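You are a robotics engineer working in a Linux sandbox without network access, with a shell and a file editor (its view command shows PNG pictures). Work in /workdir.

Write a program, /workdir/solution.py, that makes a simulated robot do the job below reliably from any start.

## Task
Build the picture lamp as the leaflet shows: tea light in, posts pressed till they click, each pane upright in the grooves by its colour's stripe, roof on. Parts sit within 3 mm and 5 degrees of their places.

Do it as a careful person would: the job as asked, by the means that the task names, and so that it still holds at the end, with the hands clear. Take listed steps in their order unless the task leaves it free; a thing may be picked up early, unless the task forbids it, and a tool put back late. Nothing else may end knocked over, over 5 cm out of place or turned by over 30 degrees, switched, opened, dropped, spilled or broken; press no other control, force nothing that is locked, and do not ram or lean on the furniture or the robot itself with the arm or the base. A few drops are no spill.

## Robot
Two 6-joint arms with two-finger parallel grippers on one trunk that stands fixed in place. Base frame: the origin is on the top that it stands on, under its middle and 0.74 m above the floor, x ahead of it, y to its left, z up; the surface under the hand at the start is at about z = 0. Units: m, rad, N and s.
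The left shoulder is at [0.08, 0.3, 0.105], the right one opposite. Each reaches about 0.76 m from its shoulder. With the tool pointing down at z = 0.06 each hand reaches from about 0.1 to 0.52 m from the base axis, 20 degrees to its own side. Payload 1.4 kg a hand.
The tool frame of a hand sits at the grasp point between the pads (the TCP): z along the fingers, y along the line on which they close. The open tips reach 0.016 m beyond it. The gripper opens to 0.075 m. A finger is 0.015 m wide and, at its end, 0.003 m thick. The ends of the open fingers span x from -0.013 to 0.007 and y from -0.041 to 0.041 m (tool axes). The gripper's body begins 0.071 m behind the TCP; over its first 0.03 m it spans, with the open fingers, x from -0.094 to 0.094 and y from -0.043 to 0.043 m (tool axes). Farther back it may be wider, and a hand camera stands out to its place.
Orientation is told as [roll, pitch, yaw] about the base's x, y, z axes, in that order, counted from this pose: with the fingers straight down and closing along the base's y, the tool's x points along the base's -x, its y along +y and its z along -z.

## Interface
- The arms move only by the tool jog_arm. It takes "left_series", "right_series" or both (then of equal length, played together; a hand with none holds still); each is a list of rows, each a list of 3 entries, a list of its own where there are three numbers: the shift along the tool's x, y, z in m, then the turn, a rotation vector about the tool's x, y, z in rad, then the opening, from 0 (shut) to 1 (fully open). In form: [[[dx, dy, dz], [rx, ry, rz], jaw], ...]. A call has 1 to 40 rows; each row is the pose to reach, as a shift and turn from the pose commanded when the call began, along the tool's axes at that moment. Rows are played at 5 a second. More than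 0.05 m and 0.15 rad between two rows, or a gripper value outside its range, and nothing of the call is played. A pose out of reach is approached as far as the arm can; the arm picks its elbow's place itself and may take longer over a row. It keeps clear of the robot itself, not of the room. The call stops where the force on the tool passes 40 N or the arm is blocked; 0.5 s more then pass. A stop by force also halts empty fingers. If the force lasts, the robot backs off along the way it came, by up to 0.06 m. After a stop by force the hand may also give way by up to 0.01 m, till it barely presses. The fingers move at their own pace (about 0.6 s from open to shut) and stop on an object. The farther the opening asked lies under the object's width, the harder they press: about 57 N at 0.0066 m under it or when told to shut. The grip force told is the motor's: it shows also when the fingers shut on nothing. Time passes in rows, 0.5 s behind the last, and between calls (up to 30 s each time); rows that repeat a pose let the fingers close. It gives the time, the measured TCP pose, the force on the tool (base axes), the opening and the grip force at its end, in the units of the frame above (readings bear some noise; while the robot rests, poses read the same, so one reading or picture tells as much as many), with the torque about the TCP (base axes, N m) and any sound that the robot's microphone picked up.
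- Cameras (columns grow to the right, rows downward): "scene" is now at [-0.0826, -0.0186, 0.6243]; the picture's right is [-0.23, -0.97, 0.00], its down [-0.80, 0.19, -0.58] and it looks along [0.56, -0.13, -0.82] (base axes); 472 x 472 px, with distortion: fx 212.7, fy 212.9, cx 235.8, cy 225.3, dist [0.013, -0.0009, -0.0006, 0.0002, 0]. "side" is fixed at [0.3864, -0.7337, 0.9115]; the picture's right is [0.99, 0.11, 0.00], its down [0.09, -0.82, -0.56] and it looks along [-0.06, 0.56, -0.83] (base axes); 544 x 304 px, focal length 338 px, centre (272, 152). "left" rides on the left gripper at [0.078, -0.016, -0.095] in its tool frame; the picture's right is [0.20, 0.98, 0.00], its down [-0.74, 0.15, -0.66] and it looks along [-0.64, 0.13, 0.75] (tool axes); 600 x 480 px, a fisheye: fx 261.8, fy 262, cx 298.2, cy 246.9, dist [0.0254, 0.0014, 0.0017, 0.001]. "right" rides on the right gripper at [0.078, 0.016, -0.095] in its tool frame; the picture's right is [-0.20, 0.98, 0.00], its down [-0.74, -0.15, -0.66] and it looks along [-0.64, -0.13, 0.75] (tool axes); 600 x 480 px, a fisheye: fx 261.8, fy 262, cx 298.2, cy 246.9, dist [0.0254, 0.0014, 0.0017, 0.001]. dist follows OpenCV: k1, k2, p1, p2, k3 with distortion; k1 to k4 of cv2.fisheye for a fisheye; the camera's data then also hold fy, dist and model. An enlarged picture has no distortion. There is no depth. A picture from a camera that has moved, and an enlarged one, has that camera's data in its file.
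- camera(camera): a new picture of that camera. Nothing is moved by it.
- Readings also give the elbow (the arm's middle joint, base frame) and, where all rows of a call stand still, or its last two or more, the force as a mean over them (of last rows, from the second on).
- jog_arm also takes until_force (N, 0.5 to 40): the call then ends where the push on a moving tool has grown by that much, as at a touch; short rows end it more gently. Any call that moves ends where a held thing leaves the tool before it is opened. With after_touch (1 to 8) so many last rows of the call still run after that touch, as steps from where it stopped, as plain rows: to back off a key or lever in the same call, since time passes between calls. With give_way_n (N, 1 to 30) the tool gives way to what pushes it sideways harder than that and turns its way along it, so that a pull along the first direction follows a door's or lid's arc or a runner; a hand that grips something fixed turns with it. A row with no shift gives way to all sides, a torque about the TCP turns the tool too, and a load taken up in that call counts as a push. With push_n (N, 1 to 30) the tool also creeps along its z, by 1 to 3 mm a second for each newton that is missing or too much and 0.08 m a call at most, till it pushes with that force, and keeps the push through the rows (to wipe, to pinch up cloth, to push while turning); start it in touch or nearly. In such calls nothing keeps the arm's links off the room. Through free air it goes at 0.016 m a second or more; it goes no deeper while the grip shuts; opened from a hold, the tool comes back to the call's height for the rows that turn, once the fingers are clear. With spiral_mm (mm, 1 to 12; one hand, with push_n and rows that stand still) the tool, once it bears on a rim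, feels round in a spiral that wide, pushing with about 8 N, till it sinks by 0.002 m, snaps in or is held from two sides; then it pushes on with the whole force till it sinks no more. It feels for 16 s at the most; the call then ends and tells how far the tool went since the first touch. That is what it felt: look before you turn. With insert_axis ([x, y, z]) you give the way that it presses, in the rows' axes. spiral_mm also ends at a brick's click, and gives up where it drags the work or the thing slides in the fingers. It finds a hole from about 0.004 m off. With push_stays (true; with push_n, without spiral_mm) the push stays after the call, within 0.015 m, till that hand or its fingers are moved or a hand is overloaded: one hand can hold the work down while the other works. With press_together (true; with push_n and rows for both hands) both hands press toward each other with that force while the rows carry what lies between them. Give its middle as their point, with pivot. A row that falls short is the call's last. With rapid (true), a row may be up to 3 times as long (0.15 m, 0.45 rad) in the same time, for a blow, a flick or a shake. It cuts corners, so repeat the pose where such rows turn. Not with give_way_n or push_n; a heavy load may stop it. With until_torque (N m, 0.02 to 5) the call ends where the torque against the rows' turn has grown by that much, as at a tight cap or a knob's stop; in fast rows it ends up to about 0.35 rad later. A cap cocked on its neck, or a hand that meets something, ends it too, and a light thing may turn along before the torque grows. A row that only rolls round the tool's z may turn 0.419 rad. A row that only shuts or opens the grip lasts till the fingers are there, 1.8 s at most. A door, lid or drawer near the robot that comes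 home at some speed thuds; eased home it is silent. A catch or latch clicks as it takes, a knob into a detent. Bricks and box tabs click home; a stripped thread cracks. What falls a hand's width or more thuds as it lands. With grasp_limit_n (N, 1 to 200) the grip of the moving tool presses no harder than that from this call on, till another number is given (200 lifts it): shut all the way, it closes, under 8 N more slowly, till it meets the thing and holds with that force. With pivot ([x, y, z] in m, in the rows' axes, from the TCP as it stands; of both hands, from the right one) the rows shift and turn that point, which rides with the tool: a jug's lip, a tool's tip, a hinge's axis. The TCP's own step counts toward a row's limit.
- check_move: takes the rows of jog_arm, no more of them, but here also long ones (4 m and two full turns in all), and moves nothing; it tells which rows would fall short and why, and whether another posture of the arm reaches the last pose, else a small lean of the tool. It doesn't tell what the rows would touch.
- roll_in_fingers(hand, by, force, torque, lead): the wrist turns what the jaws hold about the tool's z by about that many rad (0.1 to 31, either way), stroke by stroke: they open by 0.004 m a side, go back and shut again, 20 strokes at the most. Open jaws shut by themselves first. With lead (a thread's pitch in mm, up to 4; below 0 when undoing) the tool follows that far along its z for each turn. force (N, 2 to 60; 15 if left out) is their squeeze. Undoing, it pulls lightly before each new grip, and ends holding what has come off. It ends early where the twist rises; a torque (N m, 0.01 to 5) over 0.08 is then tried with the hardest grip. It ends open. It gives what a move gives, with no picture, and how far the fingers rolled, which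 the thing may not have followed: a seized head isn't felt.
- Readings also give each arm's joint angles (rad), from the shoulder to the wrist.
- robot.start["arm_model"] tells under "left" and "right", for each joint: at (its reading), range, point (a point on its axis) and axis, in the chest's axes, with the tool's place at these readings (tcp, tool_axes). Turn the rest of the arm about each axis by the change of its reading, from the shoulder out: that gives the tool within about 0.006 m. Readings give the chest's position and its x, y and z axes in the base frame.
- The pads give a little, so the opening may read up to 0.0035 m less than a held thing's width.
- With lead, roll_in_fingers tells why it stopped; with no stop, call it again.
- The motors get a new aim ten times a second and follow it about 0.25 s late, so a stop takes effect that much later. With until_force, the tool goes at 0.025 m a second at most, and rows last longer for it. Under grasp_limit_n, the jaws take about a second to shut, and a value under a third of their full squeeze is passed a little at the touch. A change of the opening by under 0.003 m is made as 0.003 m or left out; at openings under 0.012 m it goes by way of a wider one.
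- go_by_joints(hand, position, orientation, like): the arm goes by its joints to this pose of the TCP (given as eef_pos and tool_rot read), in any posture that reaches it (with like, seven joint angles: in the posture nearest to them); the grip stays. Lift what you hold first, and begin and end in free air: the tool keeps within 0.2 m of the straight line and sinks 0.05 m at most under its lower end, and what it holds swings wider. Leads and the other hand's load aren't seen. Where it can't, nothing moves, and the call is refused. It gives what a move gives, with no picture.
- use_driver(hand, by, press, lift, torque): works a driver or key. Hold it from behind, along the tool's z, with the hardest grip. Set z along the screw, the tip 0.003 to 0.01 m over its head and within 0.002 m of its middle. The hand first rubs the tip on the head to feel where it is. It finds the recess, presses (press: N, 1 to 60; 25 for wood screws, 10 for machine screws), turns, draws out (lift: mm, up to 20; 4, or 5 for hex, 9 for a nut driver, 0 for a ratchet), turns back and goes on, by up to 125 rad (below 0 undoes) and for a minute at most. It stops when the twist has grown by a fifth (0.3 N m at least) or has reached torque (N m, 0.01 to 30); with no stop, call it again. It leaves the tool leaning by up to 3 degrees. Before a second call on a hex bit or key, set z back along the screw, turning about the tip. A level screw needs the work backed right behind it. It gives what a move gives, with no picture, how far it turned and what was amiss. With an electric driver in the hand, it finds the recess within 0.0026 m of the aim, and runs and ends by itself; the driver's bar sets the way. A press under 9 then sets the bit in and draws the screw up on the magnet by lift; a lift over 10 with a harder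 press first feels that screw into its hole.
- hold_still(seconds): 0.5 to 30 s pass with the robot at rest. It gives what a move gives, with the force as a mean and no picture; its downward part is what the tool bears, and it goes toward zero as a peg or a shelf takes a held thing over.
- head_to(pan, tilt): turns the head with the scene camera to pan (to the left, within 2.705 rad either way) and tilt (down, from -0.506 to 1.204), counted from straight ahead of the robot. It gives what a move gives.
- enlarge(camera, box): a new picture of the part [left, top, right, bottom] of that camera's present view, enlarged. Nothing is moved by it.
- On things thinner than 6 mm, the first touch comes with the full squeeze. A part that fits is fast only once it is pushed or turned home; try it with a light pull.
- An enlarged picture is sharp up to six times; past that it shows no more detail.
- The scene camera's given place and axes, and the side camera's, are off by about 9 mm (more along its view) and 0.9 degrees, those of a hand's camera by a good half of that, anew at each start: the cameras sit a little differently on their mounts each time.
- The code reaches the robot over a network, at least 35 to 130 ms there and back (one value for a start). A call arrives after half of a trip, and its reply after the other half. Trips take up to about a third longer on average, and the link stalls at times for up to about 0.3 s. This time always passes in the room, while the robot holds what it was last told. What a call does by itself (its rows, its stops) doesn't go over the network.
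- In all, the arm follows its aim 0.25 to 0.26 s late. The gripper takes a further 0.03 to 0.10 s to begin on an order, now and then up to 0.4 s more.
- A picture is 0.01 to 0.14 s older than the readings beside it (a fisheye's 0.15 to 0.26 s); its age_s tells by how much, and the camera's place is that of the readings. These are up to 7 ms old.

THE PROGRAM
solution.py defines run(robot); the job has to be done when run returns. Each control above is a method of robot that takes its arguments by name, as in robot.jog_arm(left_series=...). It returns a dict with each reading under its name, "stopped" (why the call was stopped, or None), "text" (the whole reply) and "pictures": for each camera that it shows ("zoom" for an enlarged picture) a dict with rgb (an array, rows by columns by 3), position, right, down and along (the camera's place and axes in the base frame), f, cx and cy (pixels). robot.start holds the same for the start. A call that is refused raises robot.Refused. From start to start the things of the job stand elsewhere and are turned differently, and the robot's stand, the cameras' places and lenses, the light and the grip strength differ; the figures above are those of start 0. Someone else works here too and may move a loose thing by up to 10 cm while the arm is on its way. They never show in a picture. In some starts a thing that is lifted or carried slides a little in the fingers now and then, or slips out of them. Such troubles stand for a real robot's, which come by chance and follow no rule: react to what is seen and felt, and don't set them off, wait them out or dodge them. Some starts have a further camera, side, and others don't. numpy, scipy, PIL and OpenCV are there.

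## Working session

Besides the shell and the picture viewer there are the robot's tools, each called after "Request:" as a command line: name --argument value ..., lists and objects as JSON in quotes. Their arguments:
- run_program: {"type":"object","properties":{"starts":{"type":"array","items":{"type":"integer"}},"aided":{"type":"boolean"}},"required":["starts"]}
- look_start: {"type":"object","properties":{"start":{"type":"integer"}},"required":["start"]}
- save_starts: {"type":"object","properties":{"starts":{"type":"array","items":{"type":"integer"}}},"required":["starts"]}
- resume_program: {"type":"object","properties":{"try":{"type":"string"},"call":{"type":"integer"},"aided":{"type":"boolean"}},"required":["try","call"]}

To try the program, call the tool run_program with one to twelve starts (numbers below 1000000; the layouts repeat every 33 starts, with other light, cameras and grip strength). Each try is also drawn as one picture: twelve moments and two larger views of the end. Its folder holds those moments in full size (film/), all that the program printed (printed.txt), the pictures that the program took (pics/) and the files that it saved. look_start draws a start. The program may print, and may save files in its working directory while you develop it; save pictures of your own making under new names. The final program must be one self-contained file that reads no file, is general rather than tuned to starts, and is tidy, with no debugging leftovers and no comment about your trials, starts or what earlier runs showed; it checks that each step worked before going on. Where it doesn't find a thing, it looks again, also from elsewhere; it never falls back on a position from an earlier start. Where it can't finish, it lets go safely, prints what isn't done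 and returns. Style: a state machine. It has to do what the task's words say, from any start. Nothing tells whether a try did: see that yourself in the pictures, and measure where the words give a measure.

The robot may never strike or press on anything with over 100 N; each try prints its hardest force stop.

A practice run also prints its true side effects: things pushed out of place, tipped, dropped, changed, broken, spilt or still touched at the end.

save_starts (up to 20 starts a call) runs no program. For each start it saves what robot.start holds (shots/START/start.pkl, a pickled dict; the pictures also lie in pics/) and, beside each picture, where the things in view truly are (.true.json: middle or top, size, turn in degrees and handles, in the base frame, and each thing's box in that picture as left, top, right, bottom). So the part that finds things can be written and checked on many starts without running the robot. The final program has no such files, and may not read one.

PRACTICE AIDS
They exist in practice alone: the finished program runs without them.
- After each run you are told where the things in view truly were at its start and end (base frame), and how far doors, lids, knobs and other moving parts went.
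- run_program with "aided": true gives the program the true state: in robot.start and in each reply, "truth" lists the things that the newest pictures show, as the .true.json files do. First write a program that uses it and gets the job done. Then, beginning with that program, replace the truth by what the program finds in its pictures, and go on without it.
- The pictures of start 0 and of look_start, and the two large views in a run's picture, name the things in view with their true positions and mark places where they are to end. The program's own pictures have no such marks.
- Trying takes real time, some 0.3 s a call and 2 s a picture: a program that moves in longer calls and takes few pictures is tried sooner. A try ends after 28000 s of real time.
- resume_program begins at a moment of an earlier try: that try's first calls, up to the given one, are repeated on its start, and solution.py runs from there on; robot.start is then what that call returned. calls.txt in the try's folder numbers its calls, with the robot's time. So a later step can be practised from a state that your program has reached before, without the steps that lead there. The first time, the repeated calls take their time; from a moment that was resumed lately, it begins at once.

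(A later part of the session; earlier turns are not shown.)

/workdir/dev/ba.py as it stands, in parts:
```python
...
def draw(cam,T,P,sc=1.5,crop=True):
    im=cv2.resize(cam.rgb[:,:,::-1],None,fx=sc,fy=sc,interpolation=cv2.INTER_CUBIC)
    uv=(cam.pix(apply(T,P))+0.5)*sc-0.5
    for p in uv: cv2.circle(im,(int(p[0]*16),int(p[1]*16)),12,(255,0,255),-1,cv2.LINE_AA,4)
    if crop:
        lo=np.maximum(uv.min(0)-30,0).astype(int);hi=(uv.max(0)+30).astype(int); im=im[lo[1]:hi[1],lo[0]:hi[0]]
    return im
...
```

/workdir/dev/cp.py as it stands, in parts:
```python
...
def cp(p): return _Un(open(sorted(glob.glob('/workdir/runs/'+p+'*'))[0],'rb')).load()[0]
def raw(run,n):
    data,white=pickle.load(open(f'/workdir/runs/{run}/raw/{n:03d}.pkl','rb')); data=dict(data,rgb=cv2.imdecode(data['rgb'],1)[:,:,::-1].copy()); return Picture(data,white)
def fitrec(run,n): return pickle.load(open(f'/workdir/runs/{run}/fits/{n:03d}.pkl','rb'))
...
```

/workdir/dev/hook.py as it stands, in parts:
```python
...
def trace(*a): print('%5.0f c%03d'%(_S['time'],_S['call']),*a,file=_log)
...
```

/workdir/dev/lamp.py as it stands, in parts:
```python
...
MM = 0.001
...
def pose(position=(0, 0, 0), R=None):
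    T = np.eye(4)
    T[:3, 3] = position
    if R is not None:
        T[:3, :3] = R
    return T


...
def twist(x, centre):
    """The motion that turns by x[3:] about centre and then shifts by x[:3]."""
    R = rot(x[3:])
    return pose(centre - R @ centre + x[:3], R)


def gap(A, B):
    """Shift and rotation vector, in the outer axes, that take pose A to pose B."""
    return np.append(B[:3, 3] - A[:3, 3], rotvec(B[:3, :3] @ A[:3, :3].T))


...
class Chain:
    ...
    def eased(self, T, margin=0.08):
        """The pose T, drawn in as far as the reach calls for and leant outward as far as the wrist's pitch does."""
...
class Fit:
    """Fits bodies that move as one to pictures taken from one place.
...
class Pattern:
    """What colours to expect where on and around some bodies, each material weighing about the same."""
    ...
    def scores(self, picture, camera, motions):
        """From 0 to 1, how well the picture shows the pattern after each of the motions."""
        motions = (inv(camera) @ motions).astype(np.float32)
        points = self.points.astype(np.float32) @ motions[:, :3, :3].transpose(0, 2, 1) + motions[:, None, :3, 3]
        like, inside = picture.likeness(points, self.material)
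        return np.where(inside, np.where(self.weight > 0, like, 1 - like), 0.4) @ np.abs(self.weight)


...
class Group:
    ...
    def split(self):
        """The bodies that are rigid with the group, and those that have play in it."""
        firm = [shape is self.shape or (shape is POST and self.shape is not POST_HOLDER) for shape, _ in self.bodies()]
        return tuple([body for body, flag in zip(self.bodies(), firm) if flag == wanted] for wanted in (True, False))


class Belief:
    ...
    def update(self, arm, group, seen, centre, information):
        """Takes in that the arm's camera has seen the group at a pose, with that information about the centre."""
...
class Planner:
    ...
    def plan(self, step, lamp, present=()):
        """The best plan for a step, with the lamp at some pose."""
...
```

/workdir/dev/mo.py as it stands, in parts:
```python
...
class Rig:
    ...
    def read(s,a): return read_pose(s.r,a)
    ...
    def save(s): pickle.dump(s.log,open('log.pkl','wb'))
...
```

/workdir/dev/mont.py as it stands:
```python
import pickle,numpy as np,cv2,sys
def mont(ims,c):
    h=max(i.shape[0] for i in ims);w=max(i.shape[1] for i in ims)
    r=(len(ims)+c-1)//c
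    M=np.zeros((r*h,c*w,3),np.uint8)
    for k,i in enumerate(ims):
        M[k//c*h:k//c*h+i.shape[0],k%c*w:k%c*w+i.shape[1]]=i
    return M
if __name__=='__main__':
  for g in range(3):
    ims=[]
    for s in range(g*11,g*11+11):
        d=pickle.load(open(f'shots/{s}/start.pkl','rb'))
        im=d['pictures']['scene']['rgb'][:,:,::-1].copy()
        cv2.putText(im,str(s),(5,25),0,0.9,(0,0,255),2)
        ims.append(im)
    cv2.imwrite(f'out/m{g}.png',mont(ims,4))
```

View /workdir/out/a.png

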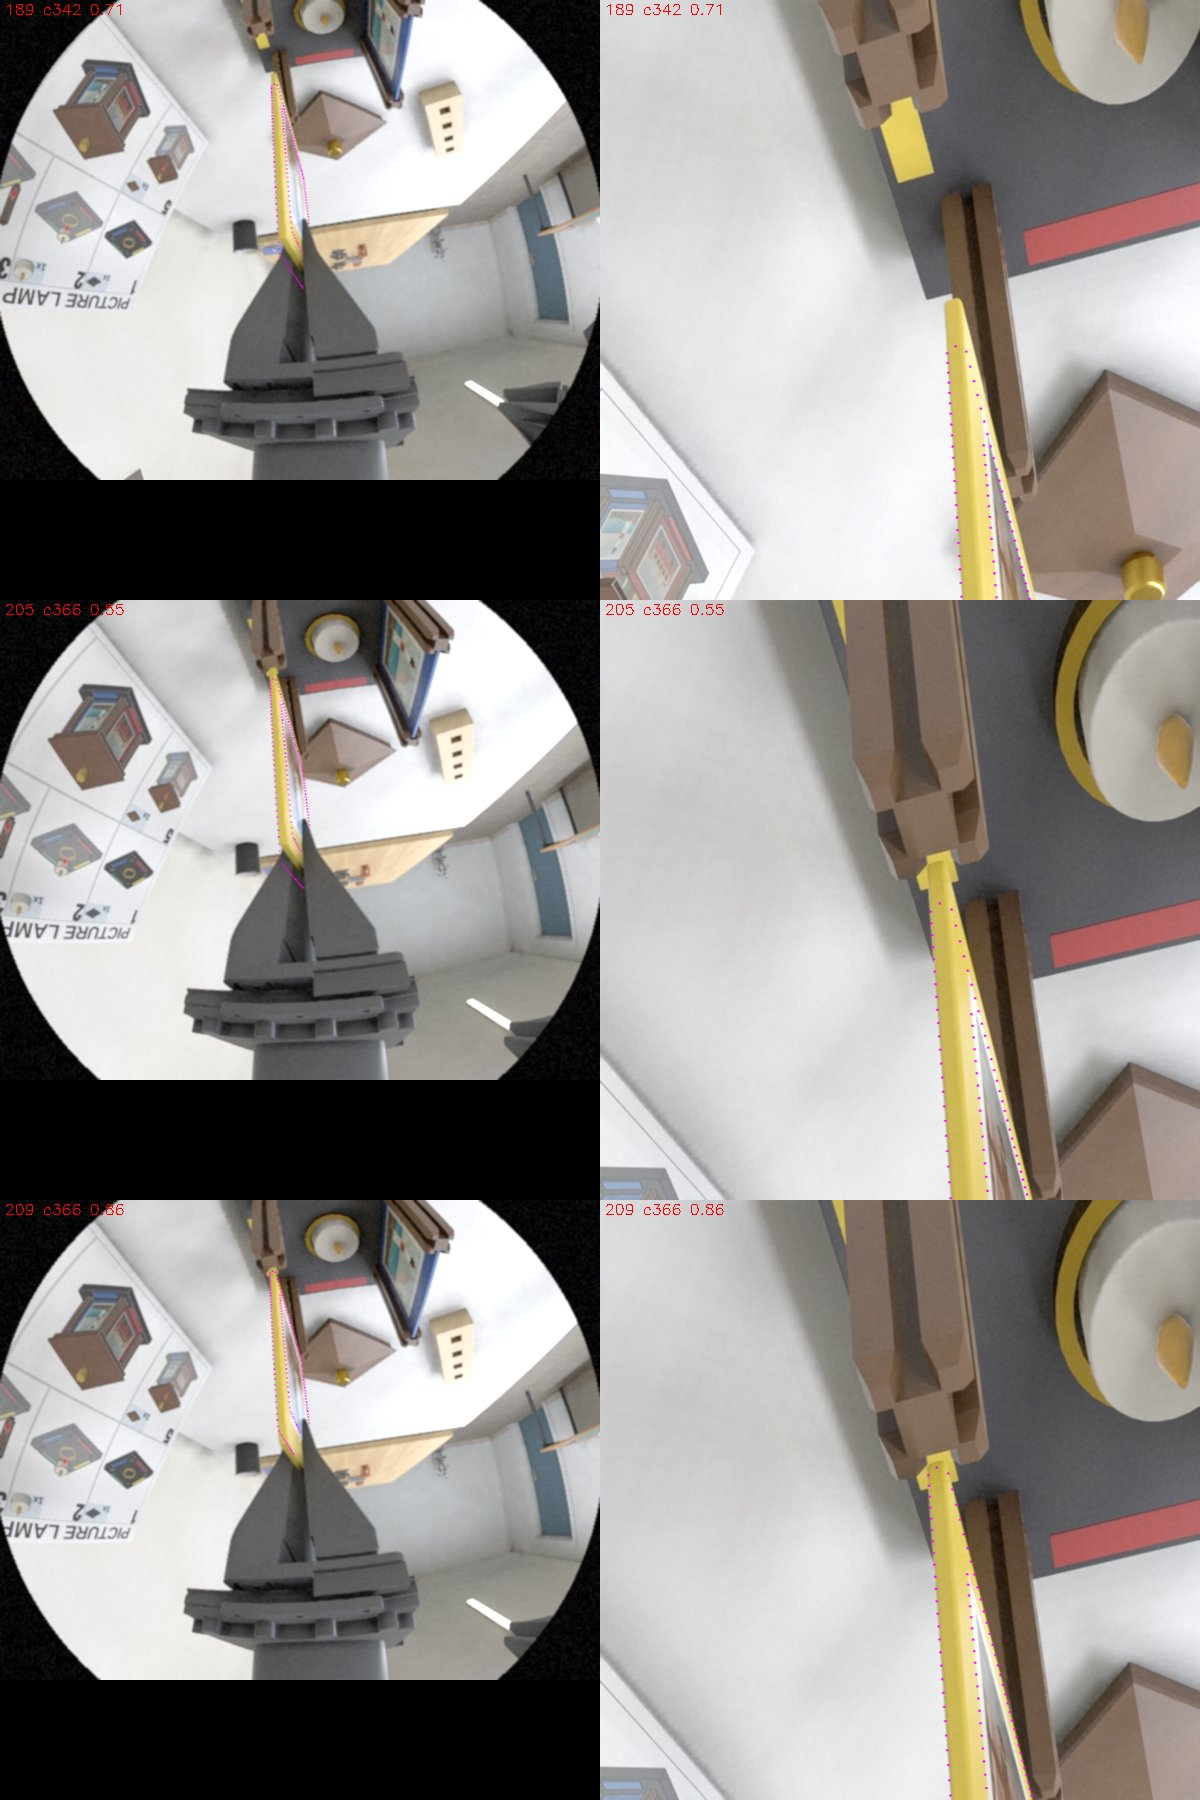

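```bash
cd /workdir
for r in runs/029_* runs/030_*; do echo $r; grep -v "   jog\|  kf" $r/trace.txt | awk '/== reach/{n=$5" "$6} /== carry/{c=1} / fit /{s=$6} /watch/{if(c){sub(/.*inhand/,""); printf "%s %s %s;",n,s,$0; c=0}} /== withdraw/{printf "W"} /== release/{print ""}' | sed 's/  */ /g; s/open//' | awk '{ split($0,a,"\\["); split(a[2],b," "); if (b[1]*b[1]+b[3]*b[3]>2.2 || /W/ || $0 ~ / 0\.[0-7][0-9]\//) print "   " substr($0,1,150) }'; done; cat src/d_vision.py
```

```text
runs/029_start101
   post 3 0.77/358 [ 1.3 -0.2 -0.3 | 0.2 0.6 -0.0]  15.0;
runs/029_start107
   post 4 0.86/370 [ 2.1 -0.3 0.4 | 0.1 0.4 0.2]  15.2;
runs/029_start113
   post 4 0.75/363 [ 0.8 -1.0 -0.1 | 0.5 -0.3 -0.2]  15.1;
   post 1 0.76/364 [ 0.3 -1.0 -0.3 | 0.6 -0.1 -0.1]  15.1;
   WW
runs/029_start99
   post 1 0.77/358 [ 0.7 1.3 -0.5 | -0.8 0.4 0.2]  15.1;
   W
runs/030_start100
   tea light 0.87/304 [ -1.7 0.4 -1.8 | 0.2 0.0 -0.1]  37.2;
   post 3 0.84/366 [ 1.0 -0.1 0.9 | -0.1 0.4 -0.1]  15.2;W
   post 2 0.79/365 [ 0.6 0.5 0.4 | -0.3 0.1 0.3]  15.3;
   blue pane 0.86/214 [ -2.3 0.9 0.5 | -0.2 -1.4 0.4]  2.1;
   yellow pane 0.71/211 [ -5.9 0.3 1.9 | 0.1 -4.4 0.2]  2.1;WWWWWWWWyellow pane 0.80/217 [ 9.2 0.5 6.3 | -0.5 4.5 0.1] open 2.0;WW
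   yellow pane 0.75/208 [ -2.6 0.7 0.2 | -0.2 -1.8 0.3]  2.1;WWWWWWWW
runs/030_start122
   post 2 0.86/356 [ -1.6 -0.8 0.6 | 0.5 -0.6 -0.0]  15.4;
   red pane 0.85/219 [ 0.5 -0.1 -1.4 | 0.1 0.4 -0.0]  2.2;
   blue pane 0.87/210 [ 1.0 0.1 -1.3 | -0.0 0.9 -0.2]  2.2;W
runs/030_start130
   tea light 0.92/300 [ 0.4 -0.0 -1.5 | -0.0 -0.6 -0.0]  37.1;
   yellow pane 0.76/214 [ 0.9 -0.1 -0.8 | 0.3 0.2 0.2]  2.2;
runs/030_start132
   post 3 0.85/355 [ 0.5 0.9 -0.7 | -0.7 0.4 0.2]  15.1;W
   post 2 0.89/353 [ -1.6 0.5 -1.7 | -0.3 -0.6 0.0]  15.1;
   post 1 0.88/350 [ -1.8 -0.3 0.1 | 0.1 -0.9 -0.1]  15.1;
   red pane 0.86/247 [ 2.1 -0.1 0.1 | 0.1 0.4 0.2]  2.0;
runs/030_start140
   post 1 0.82/368 [ 3.1 0.0 0.0 | 0.1 1.0 0.1]  15.1;W
   yellow pane 0.78/250 [ -0.5 -0.3 1.2 | -0.3 -1.1 -0.1]  2.0;
   blue pane 0.80/215 [ 2.1 0.1 9.3 | -0.4 -0.5 -0.4]  2.0;
   red pane 0.69/213 [ -0.3 0.5 -0.4 | -0.2 -0.3 0.2]  2.2;
   roof right 0.83/405 [ 1.5 -0.3 -0.7 | -0.0 0.5 -0.2]  20.5;
runs/030_start146
   post 2 0.86/368 [ 2.2 -0.2 -2.3 | 0.0 1.0 -0.1]  15.0;
   post 4 0.88/368 [ -0.7 -0.6 -1.5 | 0.3 -0.4 0.1]  15.2;
   blue pane 0.79/220 [ -0.2 0.0 2.9 | 0.1 -1.7 0.1]  2.0;
   green pane 0.93/213 [ -2.1 0.0 0.7 | 0.0 -1.5 0.1]  2.0;W
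# ---------------------------------------------------------------- pictures
# A "body" is a pair: a shape and its pose.

class Lens:
    """A camera's projection and its place as the readings give it."""

    def __init__(self, data):
        U, _, V = np.linalg.svd(np.array([data["right"], data["down"], data["along"]], float).T)
        self.T = pose(data["position"], U @ V)
        self.focal = np.array([data["f"], data.get("fy") or data["f"]])
        self.centre = np.array([data["cx"], data["cy"]]) - 0.5
        self.size = np.array(data["rgb"].shape[1::-1])
        self.model, self.dist = data.get("model"), data.get("dist")

    def pixels(self, points):
        """Where points, given in the camera's axes, fall in the picture."""
        k, xy = self.dist, points[..., :2]
        if self.model == "fisheye":
            radius = norm(xy) + 1e-12
            a = np.arctan2(radius, points[..., 2])
            xy = xy * (a * (1 + k[0] * a ** 2 + k[1] * a ** 4 + k[2] * a ** 6 + k[3] * a ** 8) / radius)[..., None]
        else:
            xy = xy / np.maximum(points[..., 2:], 1e-3)
            if k is not None:
                r2 = np.minimum((xy ** 2).sum(-1, keepdims=True), 4)
                xy = xy * (1 + k[0] * r2 + k[1] * r2 ** 2)
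        return xy * self.focal + self.centre

    def contains(self, uv, border=2):
        inside = ((uv >= border) & (uv <= self.size - 1 - border)).all(-1)
        return inside & (norm(uv - self.centre) < 0.48 * self.size[0]) if self.model == "fisheye" else inside


def table_colour(rgb):
    """The colour of the grey table, which fills most of a wide picture."""
    pixels = cv2.blur(rgb, (5, 5))[::4, ::4].reshape(-1, 3).astype(np.float32) + 1
    level = pixels.mean(1)
    pixels = pixels[(np.ptp(pixels, axis=1) < 0.25 * level) & (level > 0.55 * np.percentile(level, 90))]
    return np.median(pixels / pixels.mean(1, keepdims=True), 0) * np.percentile(pixels.mean(1), 60)


class Picture(Lens):
    """A picture with its colours measured against the table's."""

    def __init__(self, data, white):
        super().__init__(data)
        self.rgb = cv2.GaussianBlur(data["rgb"].astype(np.float32), (0, 0), 0.7) / white.astype(np.float32)
        self.index = colour_index(cv2.GaussianBlur(self.rgb, (0, 0), 0.7))

    def likeness(self, points, materials):
        """How well the pixels at points (camera axes) match the materials, and which are in the picture."""
        uv = self.pixels(points)
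        inside = self.contains(uv, 0)
        u, v = np.moveaxis(np.where(inside[..., None], uv + 0.5, 0).astype(np.int32), -1, 0)
        return COLOUR_TABLE[self.index[v, u], materials], inside


def moved(bodies, motion):
    return [(shape, motion @ T) for shape, T in bodies]


def hidden(points, eye, bodies, material=None):
    points = points + unit(eye - points) * 0.6 * MM
    result = np.zeros(len(points), bool)
    for shape, T in bodies:
        back = inv(T)
        result[~result] = shape.hides(apply(back, points[~result]), apply(back, eye), material)
    return result


class Edges:
    """The edge points of some bodies that can be seen from an eye."""

    def __init__(self, bodies, eye, screens=()):
        rows = []
        for number, (shape, T) in enumerate(bodies):
            e = shape.edges
            view = apply(inv(T), eye) - e[:, :3]
            first, second = (e[:, 6:9] * view).sum(1) > 0, (e[:, 9:12] * view).sum(1) > 0
            outline = (first != second) | (first & (e[:, 16] == OUTLINE))
            keep = outline | (first & second & (e[:, 16] == CREASE))
            e, R = e[keep], T[:3, :3]
            rows.append(np.column_stack([apply(T, e[:, :3]), e[:, 3:6] @ R.T, e[:, 12:15] @ R.T, e[:, 15],
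                                         outline[keep], np.full(len(e), number)]))
        rows = np.vstack(rows)
        across = unit(np.cross(rows[:, 3:6], eye - rows[:, :3]))
        across *= np.sign((across * rows[:, 6:9]).sum(1))[:, None]
        keep = ~hidden(rows[:, :3] + across * 0.1 * MM, eye, bodies)
        for side in (-1, 1):
            keep[keep] = ~hidden((rows[:, :3] + side * across * 0.8 * MM)[keep], eye, screens)
        rows, self.across = rows[keep], across[keep]
        self.points, self.along = rows[:, :3], rows[:, 3:6]
        self.material, self.outline, self.body = rows[:, 9].astype(int), rows[:, 10] > 0, rows[:, 11].astype(int)


def face_points(bodies, eye, screens=()):
    """The points on the bodies' faces that can be seen from an eye, and their materials."""
    points, materials = [], []
    for shape, T in bodies:
        f = shape.faces
        f = f[(unit(apply(inv(T), eye) - f[:, :3]) * f[:, 3:6]).sum(1) > 0.15]
        points.append(apply(T, f[:, :3]))
        materials.append(f[:, 6].astype(int))
    points, materials = np.vstack(points), np.concatenate(materials)
    keep = ~hidden(points, eye, [*bodies, *screens])
    return points[keep], materials[keep]


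class Sighting:
    """Where some edge points are found in a picture, sought within reach metres across their edges."""

    def __init__(self, picture, to_camera, edges, reach):
        uv, along, across = (picture.pixels(apply(to_camera, edges.points + step * 0.1 * MM))
                             for step in (0, edges.along, edges.across))
        self.picture, self.inside = picture, picture.contains(uv, 4)
        self.scale = np.median(norm(across - uv)[self.inside]) / (0.1 * MM) if self.inside.any() else 1.0
        self.reach = np.clip(np.ceil(reach * self.scale), 2, 32)
        along = unit(along - uv)
        self.normal = np.stack([along[:, 1], -along[:, 0]], 1)
        self.normal *= np.sign((self.normal * (across - uv)).sum(1))[:, None]
        steps = np.arange(-self.reach - 2.5, self.reach + 2.6, 0.5)
        line = (uv[:, None] + self.normal[:, None] * steps[:, None]).astype(np.float32)
        profile = sum(cv2.remap(picture.rgb, line + np.float32(along[:, None] * aside), None, cv2.INTER_LINEAR,
                                borderMode=cv2.BORDER_REPLICATE) for aside in (-1.5, 0, 1.5)) / 3
        like = COLOUR_TABLE[colour_index(profile), edges.material[:, None]]
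        contrast = norm(profile[:, 7:-3] - profile[:, 3:-7])
        strength = contrast / (0.25 + profile[:, 5:-5].mean(2))
        inner, outer, steps = like[:, :-10], like[:, 10:], steps[5:-5]
        fitting = np.where(edges.outline[:, None], (inner + 0.03) * (1.25 - outer), np.maximum(inner, outer) + 0.03)
        peak = np.zeros_like(contrast, bool)
        peak[:, 1:-1] = (contrast[:, 1:-1] >= contrast[:, :-2]) & (contrast[:, 1:-1] > contrast[:, 2:])
        score = peak * (strength > 0.04) * np.minimum(strength, 0.5) * fitting * np.exp(-0.7 * (steps / self.reach) ** 2)
        row, best = np.arange(len(uv)), np.clip(score.argmax(1), 1, len(steps) - 2)
        a, b, c = (contrast[row, best + k] for k in (-1, 0, 1))
        offset = steps[best] + np.clip(0.25 * (a - c) / np.minimum(a - 2 * b + c, -1e-9), -0.25, 0.25)
        self.uv, self.found = uv + self.normal * offset[:, None], self.inside & (score[row, best] > 0.005)
        self.blur = max(0.45, 0.1 * MM * self.scale)

    def misses(self, points):
        """How many pixels the points, given in the camera's axes, lie off the edges that were found."""
        return ((self.picture.pixels(points) - self.uv) * self.normal).sum(1) * self.inside


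COARSE, FINE = (10, 6, 4, 2.5, 1.5, 1), (4, 2.5, 1.5, 1, 0.6, 0.4)


class Fit:
    """Fits bodies that move as one to pictures taken from one place.

    spread: how far the bodies may be expected to be off, as shifts along and turns about the given axes;
    reaches: how many mm from the model each round seeks the edges.
    Results: motion (takes the bodies to where they are seen), centre and information (of a twist about
    that centre), support (the share of the outline that was found; also per body, as shares and counts).
    """

    def __init__(self, pictures, camera, bodies, spread, screens=(), reaches=FINE, axes=np.eye(3), centre=None):
        self.motion, self.information = np.eye(4), np.zeros((6, 6))
        self.support, self.count = 0.0, 0
        self.shares, self.counts = np.zeros(len(bodies)), np.zeros(len(bodies))
        if centre is None:
            centre = np.mean([apply(T, shape.box).mean(0) for shape, T in bodies], 0)
        prior = np.kron(np.eye(2), axes).T / np.asarray(spread, float)[:, None]
        x, back = np.zeros(6), inv(camera)
        self.centre = centre
        for reach in reaches:
            start = twist(x, centre)
            edges = Edges([(shape, start @ T) for shape, T in bodies], camera[:3, 3], screens)
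            if len(edges.points) < 8:
                return
            sightings = [Sighting(picture, back, edges, reach * MM) for picture in pictures]
            points = apply(inv(start), edges.points)

            def misses(x):
                seen = apply(back @ twist(x, centre), points)
                return np.concatenate([sighting.misses(seen) for sighting in sightings])

            found = np.concatenate([sighting.found for sighting in sightings])
            span, blur = np.repeat([(sighting.reach, sighting.blur) for sighting in sightings], len(points), 0).T
            J = np.stack([misses(x + step) - misses(x) for step in np.eye(6) * 1e-5], 1) / 1e-5
            for share in np.geomspace(1 / 2, 1 / 6, 5):
                miss, scale = misses(x), np.maximum(span * share, blur)
                weight = found / (1 + (miss / scale) ** 2) ** 2 / (2 * scale) ** 2
                self.information = J.T @ (J * weight[:, None])
                x = x - np.linalg.solve(self.information + prior.T @ prior,
                                        J.T @ (weight * miss) + prior.T @ prior @ x)
        self.motion, self.centre = twist(x, centre), centre + x[:3]
        body = np.tile(edges.body, len(pictures))
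        judged = np.concatenate([sighting.inside & edges.outline for sighting in sightings])
        hits = judged & found & (np.abs(misses(x)) < 2.5 * blur)
        self.counts = np.bincount(body[judged], minlength=len(bodies))
        self.shares = np.bincount(body[hits], minlength=len(bodies)) / np.maximum(self.counts, 1)
        self.count, self.support = int(judged.sum()), hits.sum() / max(judged.sum(), 1)


class Pattern:
    """What colours to expect where on and around some bodies, each material weighing about the same."""

    def __init__(self, bodies, eye, screens=(), margin=3 * MM, most=260):
        points, materials = face_points(bodies, eye, screens)
        edges = Edges(bodies, eye, screens)
        groups = []
        for material in np.unique(np.append(materials, edges.material[edges.outline])):
            on, rim = points[materials == material], edges.outline & (edges.material == material)
            within, around = (edges.points[rim] + edges.across[rim] * step for step in (-1.2 * MM, margin))
            within, around = (at[hidden(eye + (at - eye) * 3, eye, bodies, material) == covered]
                              for at, covered in ((within, True), (around, False)))
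            groups.append((np.vstack([on, within[~hidden(within + unit(eye - within) * 5 * MM, eye, bodies)]]),
                           material, 1))
            if material != LIGHT:
                groups.append((around, material, -1))
        groups = [group for group in groups if len(group[0])]
        shares = np.array([len(group[0]) for group in groups]) ** 0.5
        rows = [np.zeros((0, 5))]
        for (points, material, sign), share in zip(groups, shares / max(shares.sum(), 1)):
            points = points[np.unique(np.linspace(0, len(points) - 1, int(most * share) + 1).astype(int))]
            rows.append(np.column_stack([points, np.full((len(points), 2), [material, sign * share / len(points)])]))
        rows = np.vstack(rows)
        self.points, self.material, self.weight = rows[:, :3], rows[:, 3].astype(int), rows[:, 4]

    def scores(self, picture, camera, motions):
        """From 0 to 1, how well the picture shows the pattern after each of the motions."""
        motions = (inv(camera) @ motions).astype(np.float32)
        points = self.points.astype(np.float32) @ motions[:, :3, :3].transpose(0, 2, 1) + motions[:, None, :3, 3]
        like, inside = picture.likeness(points, self.material)
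        return np.where(inside, np.where(self.weight > 0, like, 1 - like), 0.4) @ np.abs(self.weight)


def grid(radius, step, axes=np.eye(3), levels=(0,)):
    """Shifts that fill a disc, or a stack of discs, as motions."""
    ticks = np.arange(-round(radius / step), round(radius / step) + 1) * step
    shifts = np.array(list(itertools.product(ticks, ticks, levels)))
    shifts = shifts[norm(shifts[:, :2]) <= radius + step / 2]
    motions = np.tile(np.eye(4), (len(shifts), 1, 1))
    motions[:, :3, 3] = shifts @ axes.T
    return motions


def sweep(picture, camera, bodies, centre, radius, step, turns=(0,), screens=(), levels=(0,)):
    """Slides and turns bodies over the table; gives the motion that fits the picture best, and its score."""
    slides, best = grid(radius, step, levels=levels), (np.eye(4), -1)
    for turn in turns:
        swivel = twist(np.array([0, 0, 0, 0, 0, turn]), centre)
        pattern = Pattern([(shape, swivel @ T) for shape, T in bodies], camera[:3, 3], screens, max(step, 2.5 * MM))
        scores = pattern.scores(picture, camera, slides) - 0.01 * (norm(slides[:, :3, 3]) / radius) ** 2
        if scores.max() > best[1]:
            best = slides[scores.argmax()] @ swivel, scores.max()
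    return best


def enlarged(robot, camera, lens, points):
    """An enlarged picture that holds the points, given in the camera's axes, as far as they are in view."""
    uv = np.clip(lens.pixels(points), 0, lens.size - 1)
    side = np.clip(np.ptp(uv, axis=0).max(), 60, lens.size.min() - 2)
    low = np.clip((uv.min(0) + uv.max(0) - side) / 2, 0, lens.size - 1 - side)
    return robot.enlarge(camera=camera, box=[int(v) for v in (*low, *(low + side))])["pictures"]["zoom"]
```

```bash
cd /workdir && cat > dev/inhand.py <<'E'
# dataset of in-hand looks
exec(open('/workdir/dev/cp.py').read())
import re
def looks(run):
    out=[]; fits=[]; name=None
    for l in open(f'/workdir/runs/{run}/trace.txt'):
        w=l.split()
        if len(w)<4: continue
        if w[2]=='==':
            state=w[3]
            if state=='reach': name=' '.join(w[4:6]); job=None
            if state=='carry' and job is None: job=cp(f'{run}/cp/{int(w[1][1:]):04d}_carry')
        if w[2]=='kf': fits=[]
        if w[2]=='fit': fits.append(int(w[3]))
        if w[2]=='watch' and job and fits: out.append(dict(run=run,call=int(w[1][1:]),name=name,state=state,fit=fits[0],job=job,line=l))
    return out
def load(k):
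    r=fitrec(k['run'],k['fit']); job=k['job']; BASE=job.bench.lamp.shape
    ev=lambda n: BASE if n=='BASE' else eval(n)
    k.update(pics=[raw(k['run'],n) for n in r['pics']],camera=r['camera'],screens=[(ev(n),T) for n,T in r['screens']],shape=ev(r['bodies'][0][0]),tool=pose(r['a'][2],r['a'][1]),grasped=job.plan.arm.grasped)
    return k
E
cat > /tmp/a.py <<'E'
exec(open('/workdir/dev/inhand.py').read())
def prof(k,xs,label=''):
    tool=k['tool']; T=tool@k['grasped']; shape=k['shape']
    pat=Pattern([(shape,T)],k['camera'][:3,3],k['screens'],1.2*MM,700)
    out=[]
    for x in xs:
        sl=np.array(list(itertools.product(np.arange(-8,20,.5)*MM,np.linspace(-.2,.2,81))))
        M=np.array([twist(np.append(T[:3,0]*x*MM-T[:3,2]*s,tool[:3,1]*w),tool[:3,3]) for s,w in sl])
        sc=np.mean([pat.scores(p,k['camera'],M) for p in k['pics']],0); i=sc.argmax()
        f=Fit(k['pics'],k['camera'],[(shape,M[i]@T)],[1e-4,3e-4,2e-3,.005,.02,.005],k['screens'],(2.5,1.5,1,.6,.4),T[:3,:3],tool[:3,3])
        g=gap(tool,f.motion@M[i]@tool); 
        out.append('x%+d: s %.1f w %.1f sc %.3f sup %.2f'%(x,-g[:3]@T[:3,2]*1000,np.degrees(g[3:]@tool[:3,1]),sc[i],f.support))
    print(k['run'],k['call'],k['name'],' | '.join(out))
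for run,sel in (('030_start100',lambda k:k['name']=='yellow pane' and (k['call'] in(342,345,366) or k['state']=='carry') or k['name']=='blue pane' and k['state']=='carry'),('030_start140',lambda k:'pane' in k['name'] and k['state']=='carry')):
    for k in looks(run):
        if sel(k): prof(load(k),(-4,-2,0,2,4))
E
python3 /tmp/a.py
```

```text
030_start100 290 blue pane x-4: s 10.1 w -10.9 sc 0.735 sup 0.46 | x-2: s 11.1 w -9.7 sc 0.751 sup 0.53 | x+0: s 9.3 w -6.8 sc 0.769 sup 0.65 | x+2: s 12.4 w -5.8 sc 0.767 sup 0.68 | x+4: s 11.4 w -3.6 sc 0.760 sup 0.71
030_start100 342 yellow pane x-4: s 17.4 w -11.4 sc 0.657 sup 0.44 | x-2: s 16.9 w -11.1 sc 0.686 sup 0.52 | x+0: s 17.5 w -10.3 sc 0.710 sup 0.55 | x+2: s 20.5 w -8.3 sc 0.713 sup 0.64 | x+4: s 20.1 w -6.4 sc 0.712 sup 0.69
030_start100 345 yellow pane x-4: s 7.0 w -10.5 sc 0.655 sup 0.53 | x-2: s 11.1 w -9.9 sc 0.682 sup 0.58 | x+0: s 11.3 w -5.9 sc 0.702 sup 0.83 | x+2: s 18.4 w -8.4 sc 0.710 sup 0.69 | x+4: s 18.8 w -7.3 sc 0.708 sup 0.77
030_start100 366 yellow pane x-4: s 12.1 w -8.7 sc 0.643 sup 0.54 | x-2: s 17.9 w -9.4 sc 0.668 sup 0.53 | x+0: s 18.1 w -9.4 sc 0.685 sup 0.59 | x+2: s 20.9 w -9.7 sc 0.695 sup 0.59 | x+4: s 19.9 w -6.4 sc 0.687 sup 0.73
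030_start100 522 yellow pane x-4: s 20.0 w -1.7 sc 0.754 sup 0.75 | x-2: s 19.9 w -0.1 sc 0.754 sup 0.79 | x+0: s 19.2 w 3.2 sc 0.749 sup 0.82 | x+2: s 19.6 w 4.6 sc 0.743 sup 0.74 | x+4: s 16.1 w 8.2 sc 0.736 sup 0.68
030_start100 600 yellow pane x-4: s 2.5 w -11.0 sc 0.698 sup 0.42 | x-2: s 6.7 w -10.3 sc 0.719 sup 0.44 | x+0: s -0.5 w -0.8 sc 0.745 sup 0.82 | x+2: s 6.6 w -5.0 sc 0.750 sup 0.78 | x+4: s 9.4 w -4.6 sc 0.754 sup 0.75
030_start140 313 yellow pane x-4: s -1.7 w -4.9 sc 0.683 sup 0.50 | x-2: s -1.0 w -3.1 sc 0.700 sup 0.65 | x+0: s -0.6 w -1.1 sc 0.716 sup 0.82 | x+2: s -0.4 w 0.2 sc 0.716 sup 0.81 | x+4: s 0.2 w 0.8 sc 0.712 sup 0.73
030_start140 372 blue pane x-4: s 4.4 w -6.3 sc 0.797 sup 0.63 | x-2: s 2.3 w -3.7 sc 0.806 sup 0.71 | x+0: s 3.0 w -2.9 sc 0.807 sup 0.76 | x+2: s 3.7 w -2.1 sc 0.805 sup 0.75 | x+4: s 0.5 w 0.6 sc 0.807 sup 0.77
030_start140 506 red pane x-4: s 13.5 w -9.1 sc 0.805 sup 0.52 | x-2: s 15.8 w -7.3 sc 0.805 sup 0.65 | x+0: s 16.9 w -6.0 sc 0.798 sup 0.69 | x+2: s 7.4 w -0.3 sc 0.796 sup 0.81 | x+4: s 8.5 w 1.6 sc 0.786 sup 0.75
030_start140 561 green pane x-4: s -1.7 w -5.8 sc 0.768 sup 0.67 | x-2: s 6.0 w -5.8 sc 0.786 sup 0.71 | x+0: s -0.4 w -1.4 sc 0.787 sup 0.84 | x+2: s 9.4 w -3.9 sc 0.786 sup 0.78 | x+4: s 8.3 w -1.4 sc 0.778 sup 0.78
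```

```bash
cd /workdir && cat > /tmp/a.py <<'E'
exec(open('/workdir/dev/inhand.py').read())
def prof(k,label=''):
    tool=k['tool']; T=tool@k['grasped']; shape=k['shape']
    pat=Pattern([(shape,T)],k['camera'][:3,3],k['screens'],1.2*MM,700)
    out=[]
    for s in range(-3,22,3):
        M=np.array([twist(np.append(-T[:3,2]*s*MM,tool[:3,1]*w),tool[:3,3]) for w in np.linspace(-.2,.2,81)])
        sc=np.mean([pat.scores(p,k['camera'],M) for p in k['pics']],0); i=sc.argmax()
        f=Fit(k['pics'],k['camera'],[(shape,M[i]@T)],[1e-4,3e-4,2e-3,.005,.02,.005],k['screens'],(2.5,1.5,1,.6,.4),T[:3,:3],tool[:3,3])
        g=gap(tool,f.motion@M[i]@tool); 
        out.append('%.1f %.1f° %.2f'%(-g[:3]@T[:3,2]*1000,np.degrees(g[3:]@tool[:3,1]),f.support))
    print(k['run'][9:],k['call'],k['name'][:5],' | '.join(out))
for run,sel in (('030_start100',lambda k:k['name']=='yellow pane' and (k['call'] in(342,345,366,603,606,609) or k['state']=='carry') or k['name']=='blue pane' and k['state']=='carry'),('030_start140',lambda k:'pane' in k['name'] and k['state']=='carry')):
    for k in looks(run):
        if sel(k): prof(load(k))
E
time python3 /tmp/a.py; grep -v "   jog\|  fit\|  kf" runs/030_start100/trace.txt | cut -c1-170 | awk '$2>="c600" && $2<="c640"' | grep watch
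```

```text
100 290 blue  -2.2 -5.7° 0.63 | -2.0 -5.4° 0.66 | 3.9 -6.1° 0.68 | 5.3 -4.3° 0.78 | 8.6 -6.4° 0.73 | 11.0 -7.9° 0.58 | 13.7 -9.4° 0.51 | 16.2 -8.9° 0.51 | 19.7 -10.4° 0.46
100 342 yello -1.4 -6.1° 0.61 | 1.9 -10.4° 0.44 | 4.9 -9.2° 0.65 | 5.9 -9.9° 0.60 | 9.5 -10.1° 0.60 | 11.9 -8.2° 0.62 | 16.4 -9.9° 0.57 | 17.7 -10.1° 0.55 | 21.2 -10.3° 0.55
100 345 yello -3.2 -10.2° 0.50 | 2.1 -10.3° 0.49 | 4.7 -9.2° 0.66 | 5.7 -9.5° 0.67 | 11.3 -5.9° 0.83 | 12.4 -8.4° 0.67 | 15.9 -9.2° 0.65 | 17.8 -9.9° 0.62 | 19.9 -11.1° 0.56
100 366 yello -2.0 -6.9° 0.58 | 2.8 -8.7° 0.50 | 4.4 -7.6° 0.65 | 5.3 -9.7° 0.52 | 10.2 -7.7° 0.58 | 12.9 -8.5° 0.55 | 16.1 -8.8° 0.58 | 18.1 -9.4° 0.59 | 20.5 -9.0° 0.58
100 522 yello -2.5 1.6° 0.67 | 2.1 1.3° 0.68 | 2.7 2.4° 0.78 | 7.7 0.5° 0.81 | 9.0 1.2° 0.81 | 10.9 5.7° 0.90 | 15.4 3.5° 0.88 | 18.5 3.1° 0.85 | 20.2 2.5° 0.82
100 600 yello -3.5 -5.6° 0.75 | -0.5 -0.8° 0.82 | 2.0 -2.4° 0.82 | 5.0 -5.9° 0.69 | 8.2 -9.3° 0.51 | 10.9 -11.3° 0.44 | 12.6 -11.3° 0.39 | 17.4 -11.1° 0.28 | 21.2 -11.1° 0.28
100 603 yello -0.8 -1.5° 0.82 | -0.5 -0.8° 0.85 | 2.0 -2.5° 0.81 | 6.0 -6.9° 0.61 | 9.0 -10.0° 0.51 | 10.3 -11.2° 0.46 | 12.4 -4.7° 0.69 | 17.2 -2.0° 0.53 | 21.0 -3.1° 0.53
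100 606 yello -2.0 -4.7° 0.55 | -0.5 -0.7° 0.86 | 1.8 -2.2° 0.83 | 5.4 -5.6° 0.72 | 7.7 -7.7° 0.57 | 10.6 -3.5° 0.71 | 13.9 -1.7° 0.56 | 18.0 -1.9° 0.57 | 21.2 -2.5° 0.57
100 609 yello -2.9 -7.2° 0.62 | 1.5 -6.3° 0.65 | 3.3 -4.0° 0.79 | 5.6 -5.1° 0.74 | 8.2 -9.2° 0.53 | 10.3 -11.3° 0.46 | 13.9 -10.8° 0.41 | 16.4 -10.4° 0.40 | 21.9 -10.5° 0.37
140 313 yello -0.7 -1.2° 0.82 | -0.6 -1.1° 0.81 | 2.6 -3.1° 0.75 | 4.5 -4.7° 0.59 | 6.4 -4.5° 0.58 | 11.0 -5.2° 0.38 | 15.0 -5.9° 0.33 | 17.8 -2.7° 0.43 | 20.7 -5.4° 0.35
140 372 blue  -0.1 -1.4° 0.77 | -0.1 -1.1° 0.79 | 2.5 -2.7° 0.75 | 4.8 -4.0° 0.75 | 6.9 -4.8° 0.68 | 10.1 -5.8° 0.60 | 12.7 -5.0° 0.50 | 16.8 -4.7° 0.46 | 20.7 -5.0° 0.44
140 506 red p -1.6 -4.0° 0.60 | -0.2 -4.6° 0.61 | 6.1 -2.4° 0.79 | 6.3 -1.1° 0.80 | 9.6 -3.5° 0.70 | 12.4 -3.7° 0.76 | 13.7 -4.7° 0.73 | 16.9 -6.0° 0.69 | 19.6 -7.3° 0.67
140 561 green -1.0 -2.9° 0.81 | -0.4 -1.4° 0.84 | 2.5 -2.1° 0.78 | 5.0 -3.4° 0.84 | 7.6 -4.8° 0.76 | 10.1 -6.1° 0.66 | 13.5 -7.1° 0.65 | 18.0 0.9° 0.42 | 18.8 -5.2° 0.47
  602 c600 watch [  4.2   3.6 140.1] rot [ 0.6 -8.4 -0. ] F [-5.6  0.2 -5.3] lag [-0.4 -0.8 -1. ] inhand [ -2.6   0.7   0.2 | -0.2 -1.8  0.3] open 2.1
  606 c603 watch [ -2.    0.4 107.7] rot [-0.1 -5.4 -0.1] F [2.2 0.1 2.5] lag [ 2.7 -0.4  1.8] inhand [ -2.3   0.8   0.1 | -0.2 -1.6  0.3] open 2.1
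  608 c606 watch [ -0.3  -0.1 101.5] rot [ 0.  -5.   0.1] F [ 6.5 -0.9  1.5] lag [0.7 0.7 1.8] inhand [ -1.8   0.8  -0.3 | -0.2 -1.0  0.4] open 2.1
  610 c609 watch [  3.2  -0.7 100.4] rot [-0.2 -6.7  0.2] F [ 6.6 -0.3  2.4] lag [-0.9  0.4  1.1] inhand [ -2.3   0.8   0.1 | -0.2 -1.6  0.2] open 2.1
  612 c612 watch [  4.1  -0.9 103.4] rot [-0.4 -7.7  0.4] F [-3.8  0.9 -3.6] lag [-0.8  0.1 -1.6] inhand [ -3.1   0.8   0.5 | -0.2 -2.4  0.1] open 2.1
  614 c615 watch [  1.6  -0.3 103.4] rot [ 0.1 -6.  -0.2] F [-1.9 -0.2  0.4] lag [-0.   0.5 -1.4] inhand [ -2.3   0.8   0.1 | -0.2 -1.6  0.3] open 2.1
  616 c619 watch [ 0.4 -0.2 98.6] rot [-0.  -6.6 -0.1] F [ 3.3 -0.4  7.4] lag [ 1.5 -0.  -2.9] inhand [ -2.3   0.8   0.1 | -0.2 -1.6  0.2] open 2.1
  621 c624 watch [ 0.2 -0.1 98.9] rot [-0.  -7.2 -0.2] F [ 2.1 -0.   9.8] lag [-1.4 -0.1 -7. ] inhand [ -1.8   0.8  -0.2 | -0.2 -1.0  0.4] open 2.1
  624 c628 watch [ 5.1 -0.8 94.5] rot [ 0.  -1.7  0.3] F [-5.2  0.6  8.3] lag [ -3.   -0.6 -10.2] inhand [ -1.2   0.6  -0.6 | -0.3 -0.4 -0.1] open 2.1
  628 c632 watch [  6.4  -0.8 109.8] rot [ 0.1 -1.7  0.2] F [ 2.7 -0.3  0.8] lag [-0.   0.5 -0.8] inhand [ -1.2   0.6  -0.5 | -0.2 -0.4 -0.1] open 2.1
  630 c635 watch [ -0.3  -0.1 101.3] rot [-0.1 -5.5  0.4] F [ 5.8 -0.3  2.8] lag [1.2 1.2 1.8] inhand [ -1.2   0.6  -0.5 | -0.3 -0.4 -0.3] open 2.1
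  632 c638 watch [ -1.2   0.4 100.7] rot [ 0.  -3.5 -0.3] F [2.8 0.2 0.1] lag [ 1.  -1.   1.4] inhand [  1.4   0.4   0.4 | -0.1  2.2 -0.1] open 2.1
real	0m4.909s
user	0m4.783s
sys	0m0.120s
```

```bash
cd /workdir && cat src/c_parts.py | grep -n -A22 "def pane" | head -50; sed -n 1,152p src/b_shapes.py; cat > /tmp/a.py <<'E'
exec(open('/workdir/dev/inhand.py').read())
ims=[]
for k in looks('030_start100'):
    if k['call'] in (600,619):
        load(k); T=k['tool']@k['grasped']
        w=draw(k['pics'][0],k['camera'],[(k['shape'],T)],k['screens']); ims.append(cv2.resize(w[40:340,150:450],(600,600),interpolation=cv2.INTER_CUBIC))
        ims.append(draw(k['pics'][1],k['camera'],[(k['shape'],T)],k['screens']))
save(ims,2)
E
python3 /tmp/a.py
```

```text
44:def pane_shape(colour):
45-    shape = Shape(2.5)
46-    w, t = PANE_HALF, PANE_THICK / 2
47-    shape.solid(oblong(-w, w, -t, t, 0), oblong(-w, w, -t, t, PANE_HEIGHT), colour, SMOOTH, SMOOTH)
48-    shape.face_rows = [row for row in shape.face_rows if abs(row[0]) > 33 * MM or abs(row[2] - 47 * MM) > 39 * MM]
49-    for R in QUARTERS[::2]:
50-        window = np.array([[-32.6, -t, 8.8], [32.6, -t, 8.8], [32.6, -t, 85.2], [-32.6, -t, 85.2]]) * MM
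51-        shape.mark(window @ R.T, colour, inside=False)
52-    return shape.done()
53-
54-
55-def light_shape():
56-    shape = Shape(1.5)
57-    shape.solid(circle(LIGHT_RADIUS - 1.5, 0), circle(LIGHT_RADIUS, 1.5), LIGHT, SMOOTH, SMOOTH)
58-    shape.solid(circle(LIGHT_RADIUS, 1.5), circle(LIGHT_RADIUS, LIGHT_HEIGHT), LIGHT, SMOOTH)
59-    for (r0, z0), (r1, z1) in itertools.pairwise([(2.6, LIGHT_HEIGHT), (4.4, 24.2), (0.9, 36)]):
60-        shape.solid(circle(r0, z0, 12), circle(r1, z1, 12), FLAME, SMOOTH, SMOOTH)
61-    return shape.done([(15, 15, 0, LIGHT_HEIGHT), (4, 4, 0, 36)])
62-
63-
64-def roof_shape():
65-    shape = Shape(3)
66-    shape.solid(square(62, 0), square(66, SKIRT), BROWN, SMOOTH, SMOOTH)
# ---------------------------------------------------------------- colours

LIGHT, DARK, RED, GREEN, BLUE, YELLOW, WOOD, BROWN, BRASS, FLAME, PAINT = range(11)
PANE_COLOURS = {RED: "red", GREEN: "green", BLUE: "blue", YELLOW: "yellow"}
# Per material: the range of its brightness (the table's is 1), its tint as (R-G, G-B) / (R+G+B),
# the range of that tint's strength, and how far a tint may stray.
MATERIALS = {
    LIGHT: ((0.55, 1.6), (0.0, 0.0), (0, 1), 0.022),
    DARK: ((0.0, 0.42), (0.0, -0.005), (0, 1), 0.03),
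    RED: ((0.12, 0.7), (0.40, 0.0), (0.55, 1.3), 0.04),
    GREEN: ((0.12, 0.65), (-0.2, 0.17), (0.45, 1.4), 0.04),
    BLUE: ((0.15, 0.75), (-0.1, -0.23), (0.5, 1.4), 0.04),
    YELLOW: ((0.3, 1.0), (0.07, 0.29), (0.65, 1.25), 0.028),
    WOOD: ((0.42, 1.0), (0.06, 0.09), (0.75, 1.4), 0.018),
    BROWN: ((0.06, 0.5), (0.125, 0.07), (0.5, 1.4), 0.025),
    BRASS: ((0.08, 0.6), (0.11, 0.27), (0.65, 1.3), 0.035),
    FLAME: ((0.55, 1.2), (0.12, 0.18), (0.7, 1.35), 0.022),
}
LEVELS, BRIGHTEST = 64, 1.6


def colour_table():
    """For each colour, how likely each material is to show it; PAINT is any of the panes' colours."""
    steps = ((np.arange(LEVELS, dtype=np.float32) + 0.5) / LEVELS) ** 2 * BRIGHTEST
    r, g, b = (c.ravel() for c in np.meshgrid(steps, steps, steps, indexing="ij"))
    level = (r + g + b) / 3
    tint = np.stack([r - g, g - b], 1) / (3 * level + 0.06)[:, None]
    table = np.zeros((len(level), len(MATERIALS)), np.float32)
    for material, (levels, middle, strengths, spread) in MATERIALS.items():
        middle = np.array(middle)
        strength = np.clip(tint @ middle / (middle @ middle + 1e-9), *strengths)
        stray = norm(tint - strength[:, None] * middle) / (spread + 0.002 / (level + 0.03))
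        shade = (level - np.clip(level, *levels)) / 0.05
        table[:, material] = np.exp(-0.5 * (stray ** 2 + shade ** 2))
    table /= 0.05 + table.sum(1, keepdims=True)
    return np.column_stack([table, table[:, list(PANE_COLOURS)].sum(1)])


COLOUR_TABLE = colour_table()


def colour_index(rgb):
    steps = np.minimum(np.sqrt(np.maximum(rgb, 0) / BRIGHTEST) * LEVELS, LEVELS - 1).astype(np.int32)
    return (steps[..., 0] * LEVELS + steps[..., 1]) * LEVELS + steps[..., 2]


# ---------------------------------------------------------------- shapes

def oblong(x0, x1, y0, y1, z):
    return np.array([[x0, y0, z], [x1, y0, z], [x1, y1, z], [x0, y1, z]]) * MM


def square(half, z):
    return oblong(-half, half, -half, half, z)


def circle(radius, z, count=36):
    a = np.arange(count) * 2 * np.pi / count
    return np.stack([radius * np.cos(a), radius * np.sin(a), np.full(count, z)], 1) * MM


QUARTERS = [rz(k * np.pi / 2) for k in range(4)]
SMOOTH, CREASE, OUTLINE = range(3)


class Shape:
    """A rigid part made of convex solids, with points sampled along its edges and over its faces."""

    def __init__(self, pitch):
        self.pitch = pitch * MM
        self.solids, self.edge_rows, self.face_rows, self.vertices = [], [], [], []

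    def edge(self, a, b, n1, n2, outward, material, kind):
        count = max(1, round(norm(b - a) / self.pitch))
        for t in (np.arange(count) + 0.5) / count:
            self.edge_rows.append([*(a + (b - a) * t), *unit(b - a), *n1, *n2, *unit(outward), material, kind])

    def face(self, loop, normal, material):
        """Spreads points over a convex polygon, as many as its area calls for."""
        middle, rng = loop.mean(0), np.random.default_rng(len(self.face_rows))
        for a, b in zip(loop, np.roll(loop, -1, 0)):
            area = norm(np.cross(a - middle, b - middle)) / 2
            for _ in range(int(area / (2.5 * self.pitch) ** 2 + rng.random())):
                weights = rng.dirichlet([1.3, 1, 1])
                self.face_rows.append([*(weights @ [middle, a, b]), *normal, material])

    def solid(self, lower, upper, material, sides=CREASE, rims=CREASE):
        """A convex solid between two loops that run anticlockwise about the way from lower to upper."""
        count = len(lower)
        walls = [np.array([lower[i], lower[(i + 1) % count], upper[(i + 1) % count], upper[i]])
                 for i in range(count)]
        loops = walls + [lower[::-1], upper]
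        normals = [unit(np.cross(loop, np.roll(loop, -1, 0)).sum(0)) for loop in loops]
        self.solids.append((np.array([[*n, -n @ loop.mean(0)] for n, loop in zip(normals, loops)]), material))
        self.vertices += [*lower, *upper]
        for loop, normal in zip(loops, normals):
            self.face(loop, normal, material)
        for wall, n, before in zip(walls, normals, np.roll(normals[:count], 1, 0)):
            self.edge(wall[0], wall[3], n, before, n + before, material, sides)
            self.edge(wall[0], wall[1], n, normals[-2], n + normals[-2], material, rims)
            self.edge(wall[3], wall[2], n, normals[-1], n + normals[-1], material, rims)

    def screen(self, lower, upper, material):
        """A hollow into which one cannot see: it hides what lies in it, and shows nothing itself."""
        edges, faces = len(self.edge_rows), len(self.face_rows)
        self.solid(lower, upper, material)
        del self.edge_rows[edges:], self.face_rows[faces:]

    def mark(self, loop, material, kind=OUTLINE, inside=True):
        """A flat loop, seen from the side on which it runs anticlockwise, with the material inside or outside."""
        normal = unit(np.cross(loop, np.roll(loop, -1, 0)).sum(0))
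        for a, b in zip(loop, np.roll(loop, -1, 0)):
            self.edge(a, b, normal, normal, np.cross(b - a, normal) * (1 if inside else -1), material, kind)

    def done(self, blocks=None):
        """Drops the points that are buried in the part itself, and packs the rest into arrays.

        blocks: the boxes that fill the part's room, each as half length, half width, foot and top.
        """
        edges, faces = np.array(self.edge_rows), np.array(self.face_rows)
        for planes, material in self.solids:
            def buried(points):
                return (points @ planes[:, :3].T + planes[:, 3]).max(1) < 0.05 * MM
            edges = edges[~(buried(edges[:, :3] + edges[:, 12:15] * 0.15 * MM) & (edges[:, 15] == material)
                            & (norm(edges[:, 6:9] - edges[:, 9:12]) > 0))]
            faces = faces[~buried(faces[:, :3] + faces[:, 3:6] * 0.15 * MM)]
        self.edges, self.faces = edges, faces
        self.planes = np.vstack([planes for planes, _ in self.solids])
        self.materials = np.array([material for _, material in self.solids])
        self.first_plane = np.cumsum([0] + [len(planes) for planes, _ in self.solids[:-1]])
        self.low, self.high = np.min(self.vertices, 0), np.max(self.vertices, 0)
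        self.box = corners(self.low, self.high)
        spans = [np.array([[-x, -y, foot], [x, y, top]]) * MM for x, y, foot, top in blocks or ()]
        self.blocks = [(pose((low + high) / 2), (high - low) / 2) for low, high in spans or [(self.low, self.high)]]
        return self

    def hides(self, points, eye, material=None):
        """Which points this part, or its solids of one material, hides from the eye; all in the part's frame."""
        reach = norm(self.high - self.low) / 2
        middle, rays = (self.low + self.high) / 2, eye - points
        along = np.clip(((middle - points) * rays).sum(1) / (rays ** 2).sum(1), 0, 1)
        near = norm(points + rays * along[:, None] - middle) < reach
        hidden = np.zeros(len(points), bool)
        if near.any():
            start = points[near] @ self.planes[:, :3].T + self.planes[:, 3]
            rate = rays[near] @ self.planes[:, :3].T + 1e-12
            cross = -start / rate
            enter = np.maximum.reduceat(np.where(rate < 0, cross, 0), self.first_plane, 1)
            leave = np.minimum.reduceat(np.where(rate > 0, cross, 1), self.first_plane, 1)
            counted = (self.materials == material) | (material is None)
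            hidden[near] = ((np.maximum(enter, 0) < np.minimum(leave, 1)) & counted).any(1)
        return hidden
```

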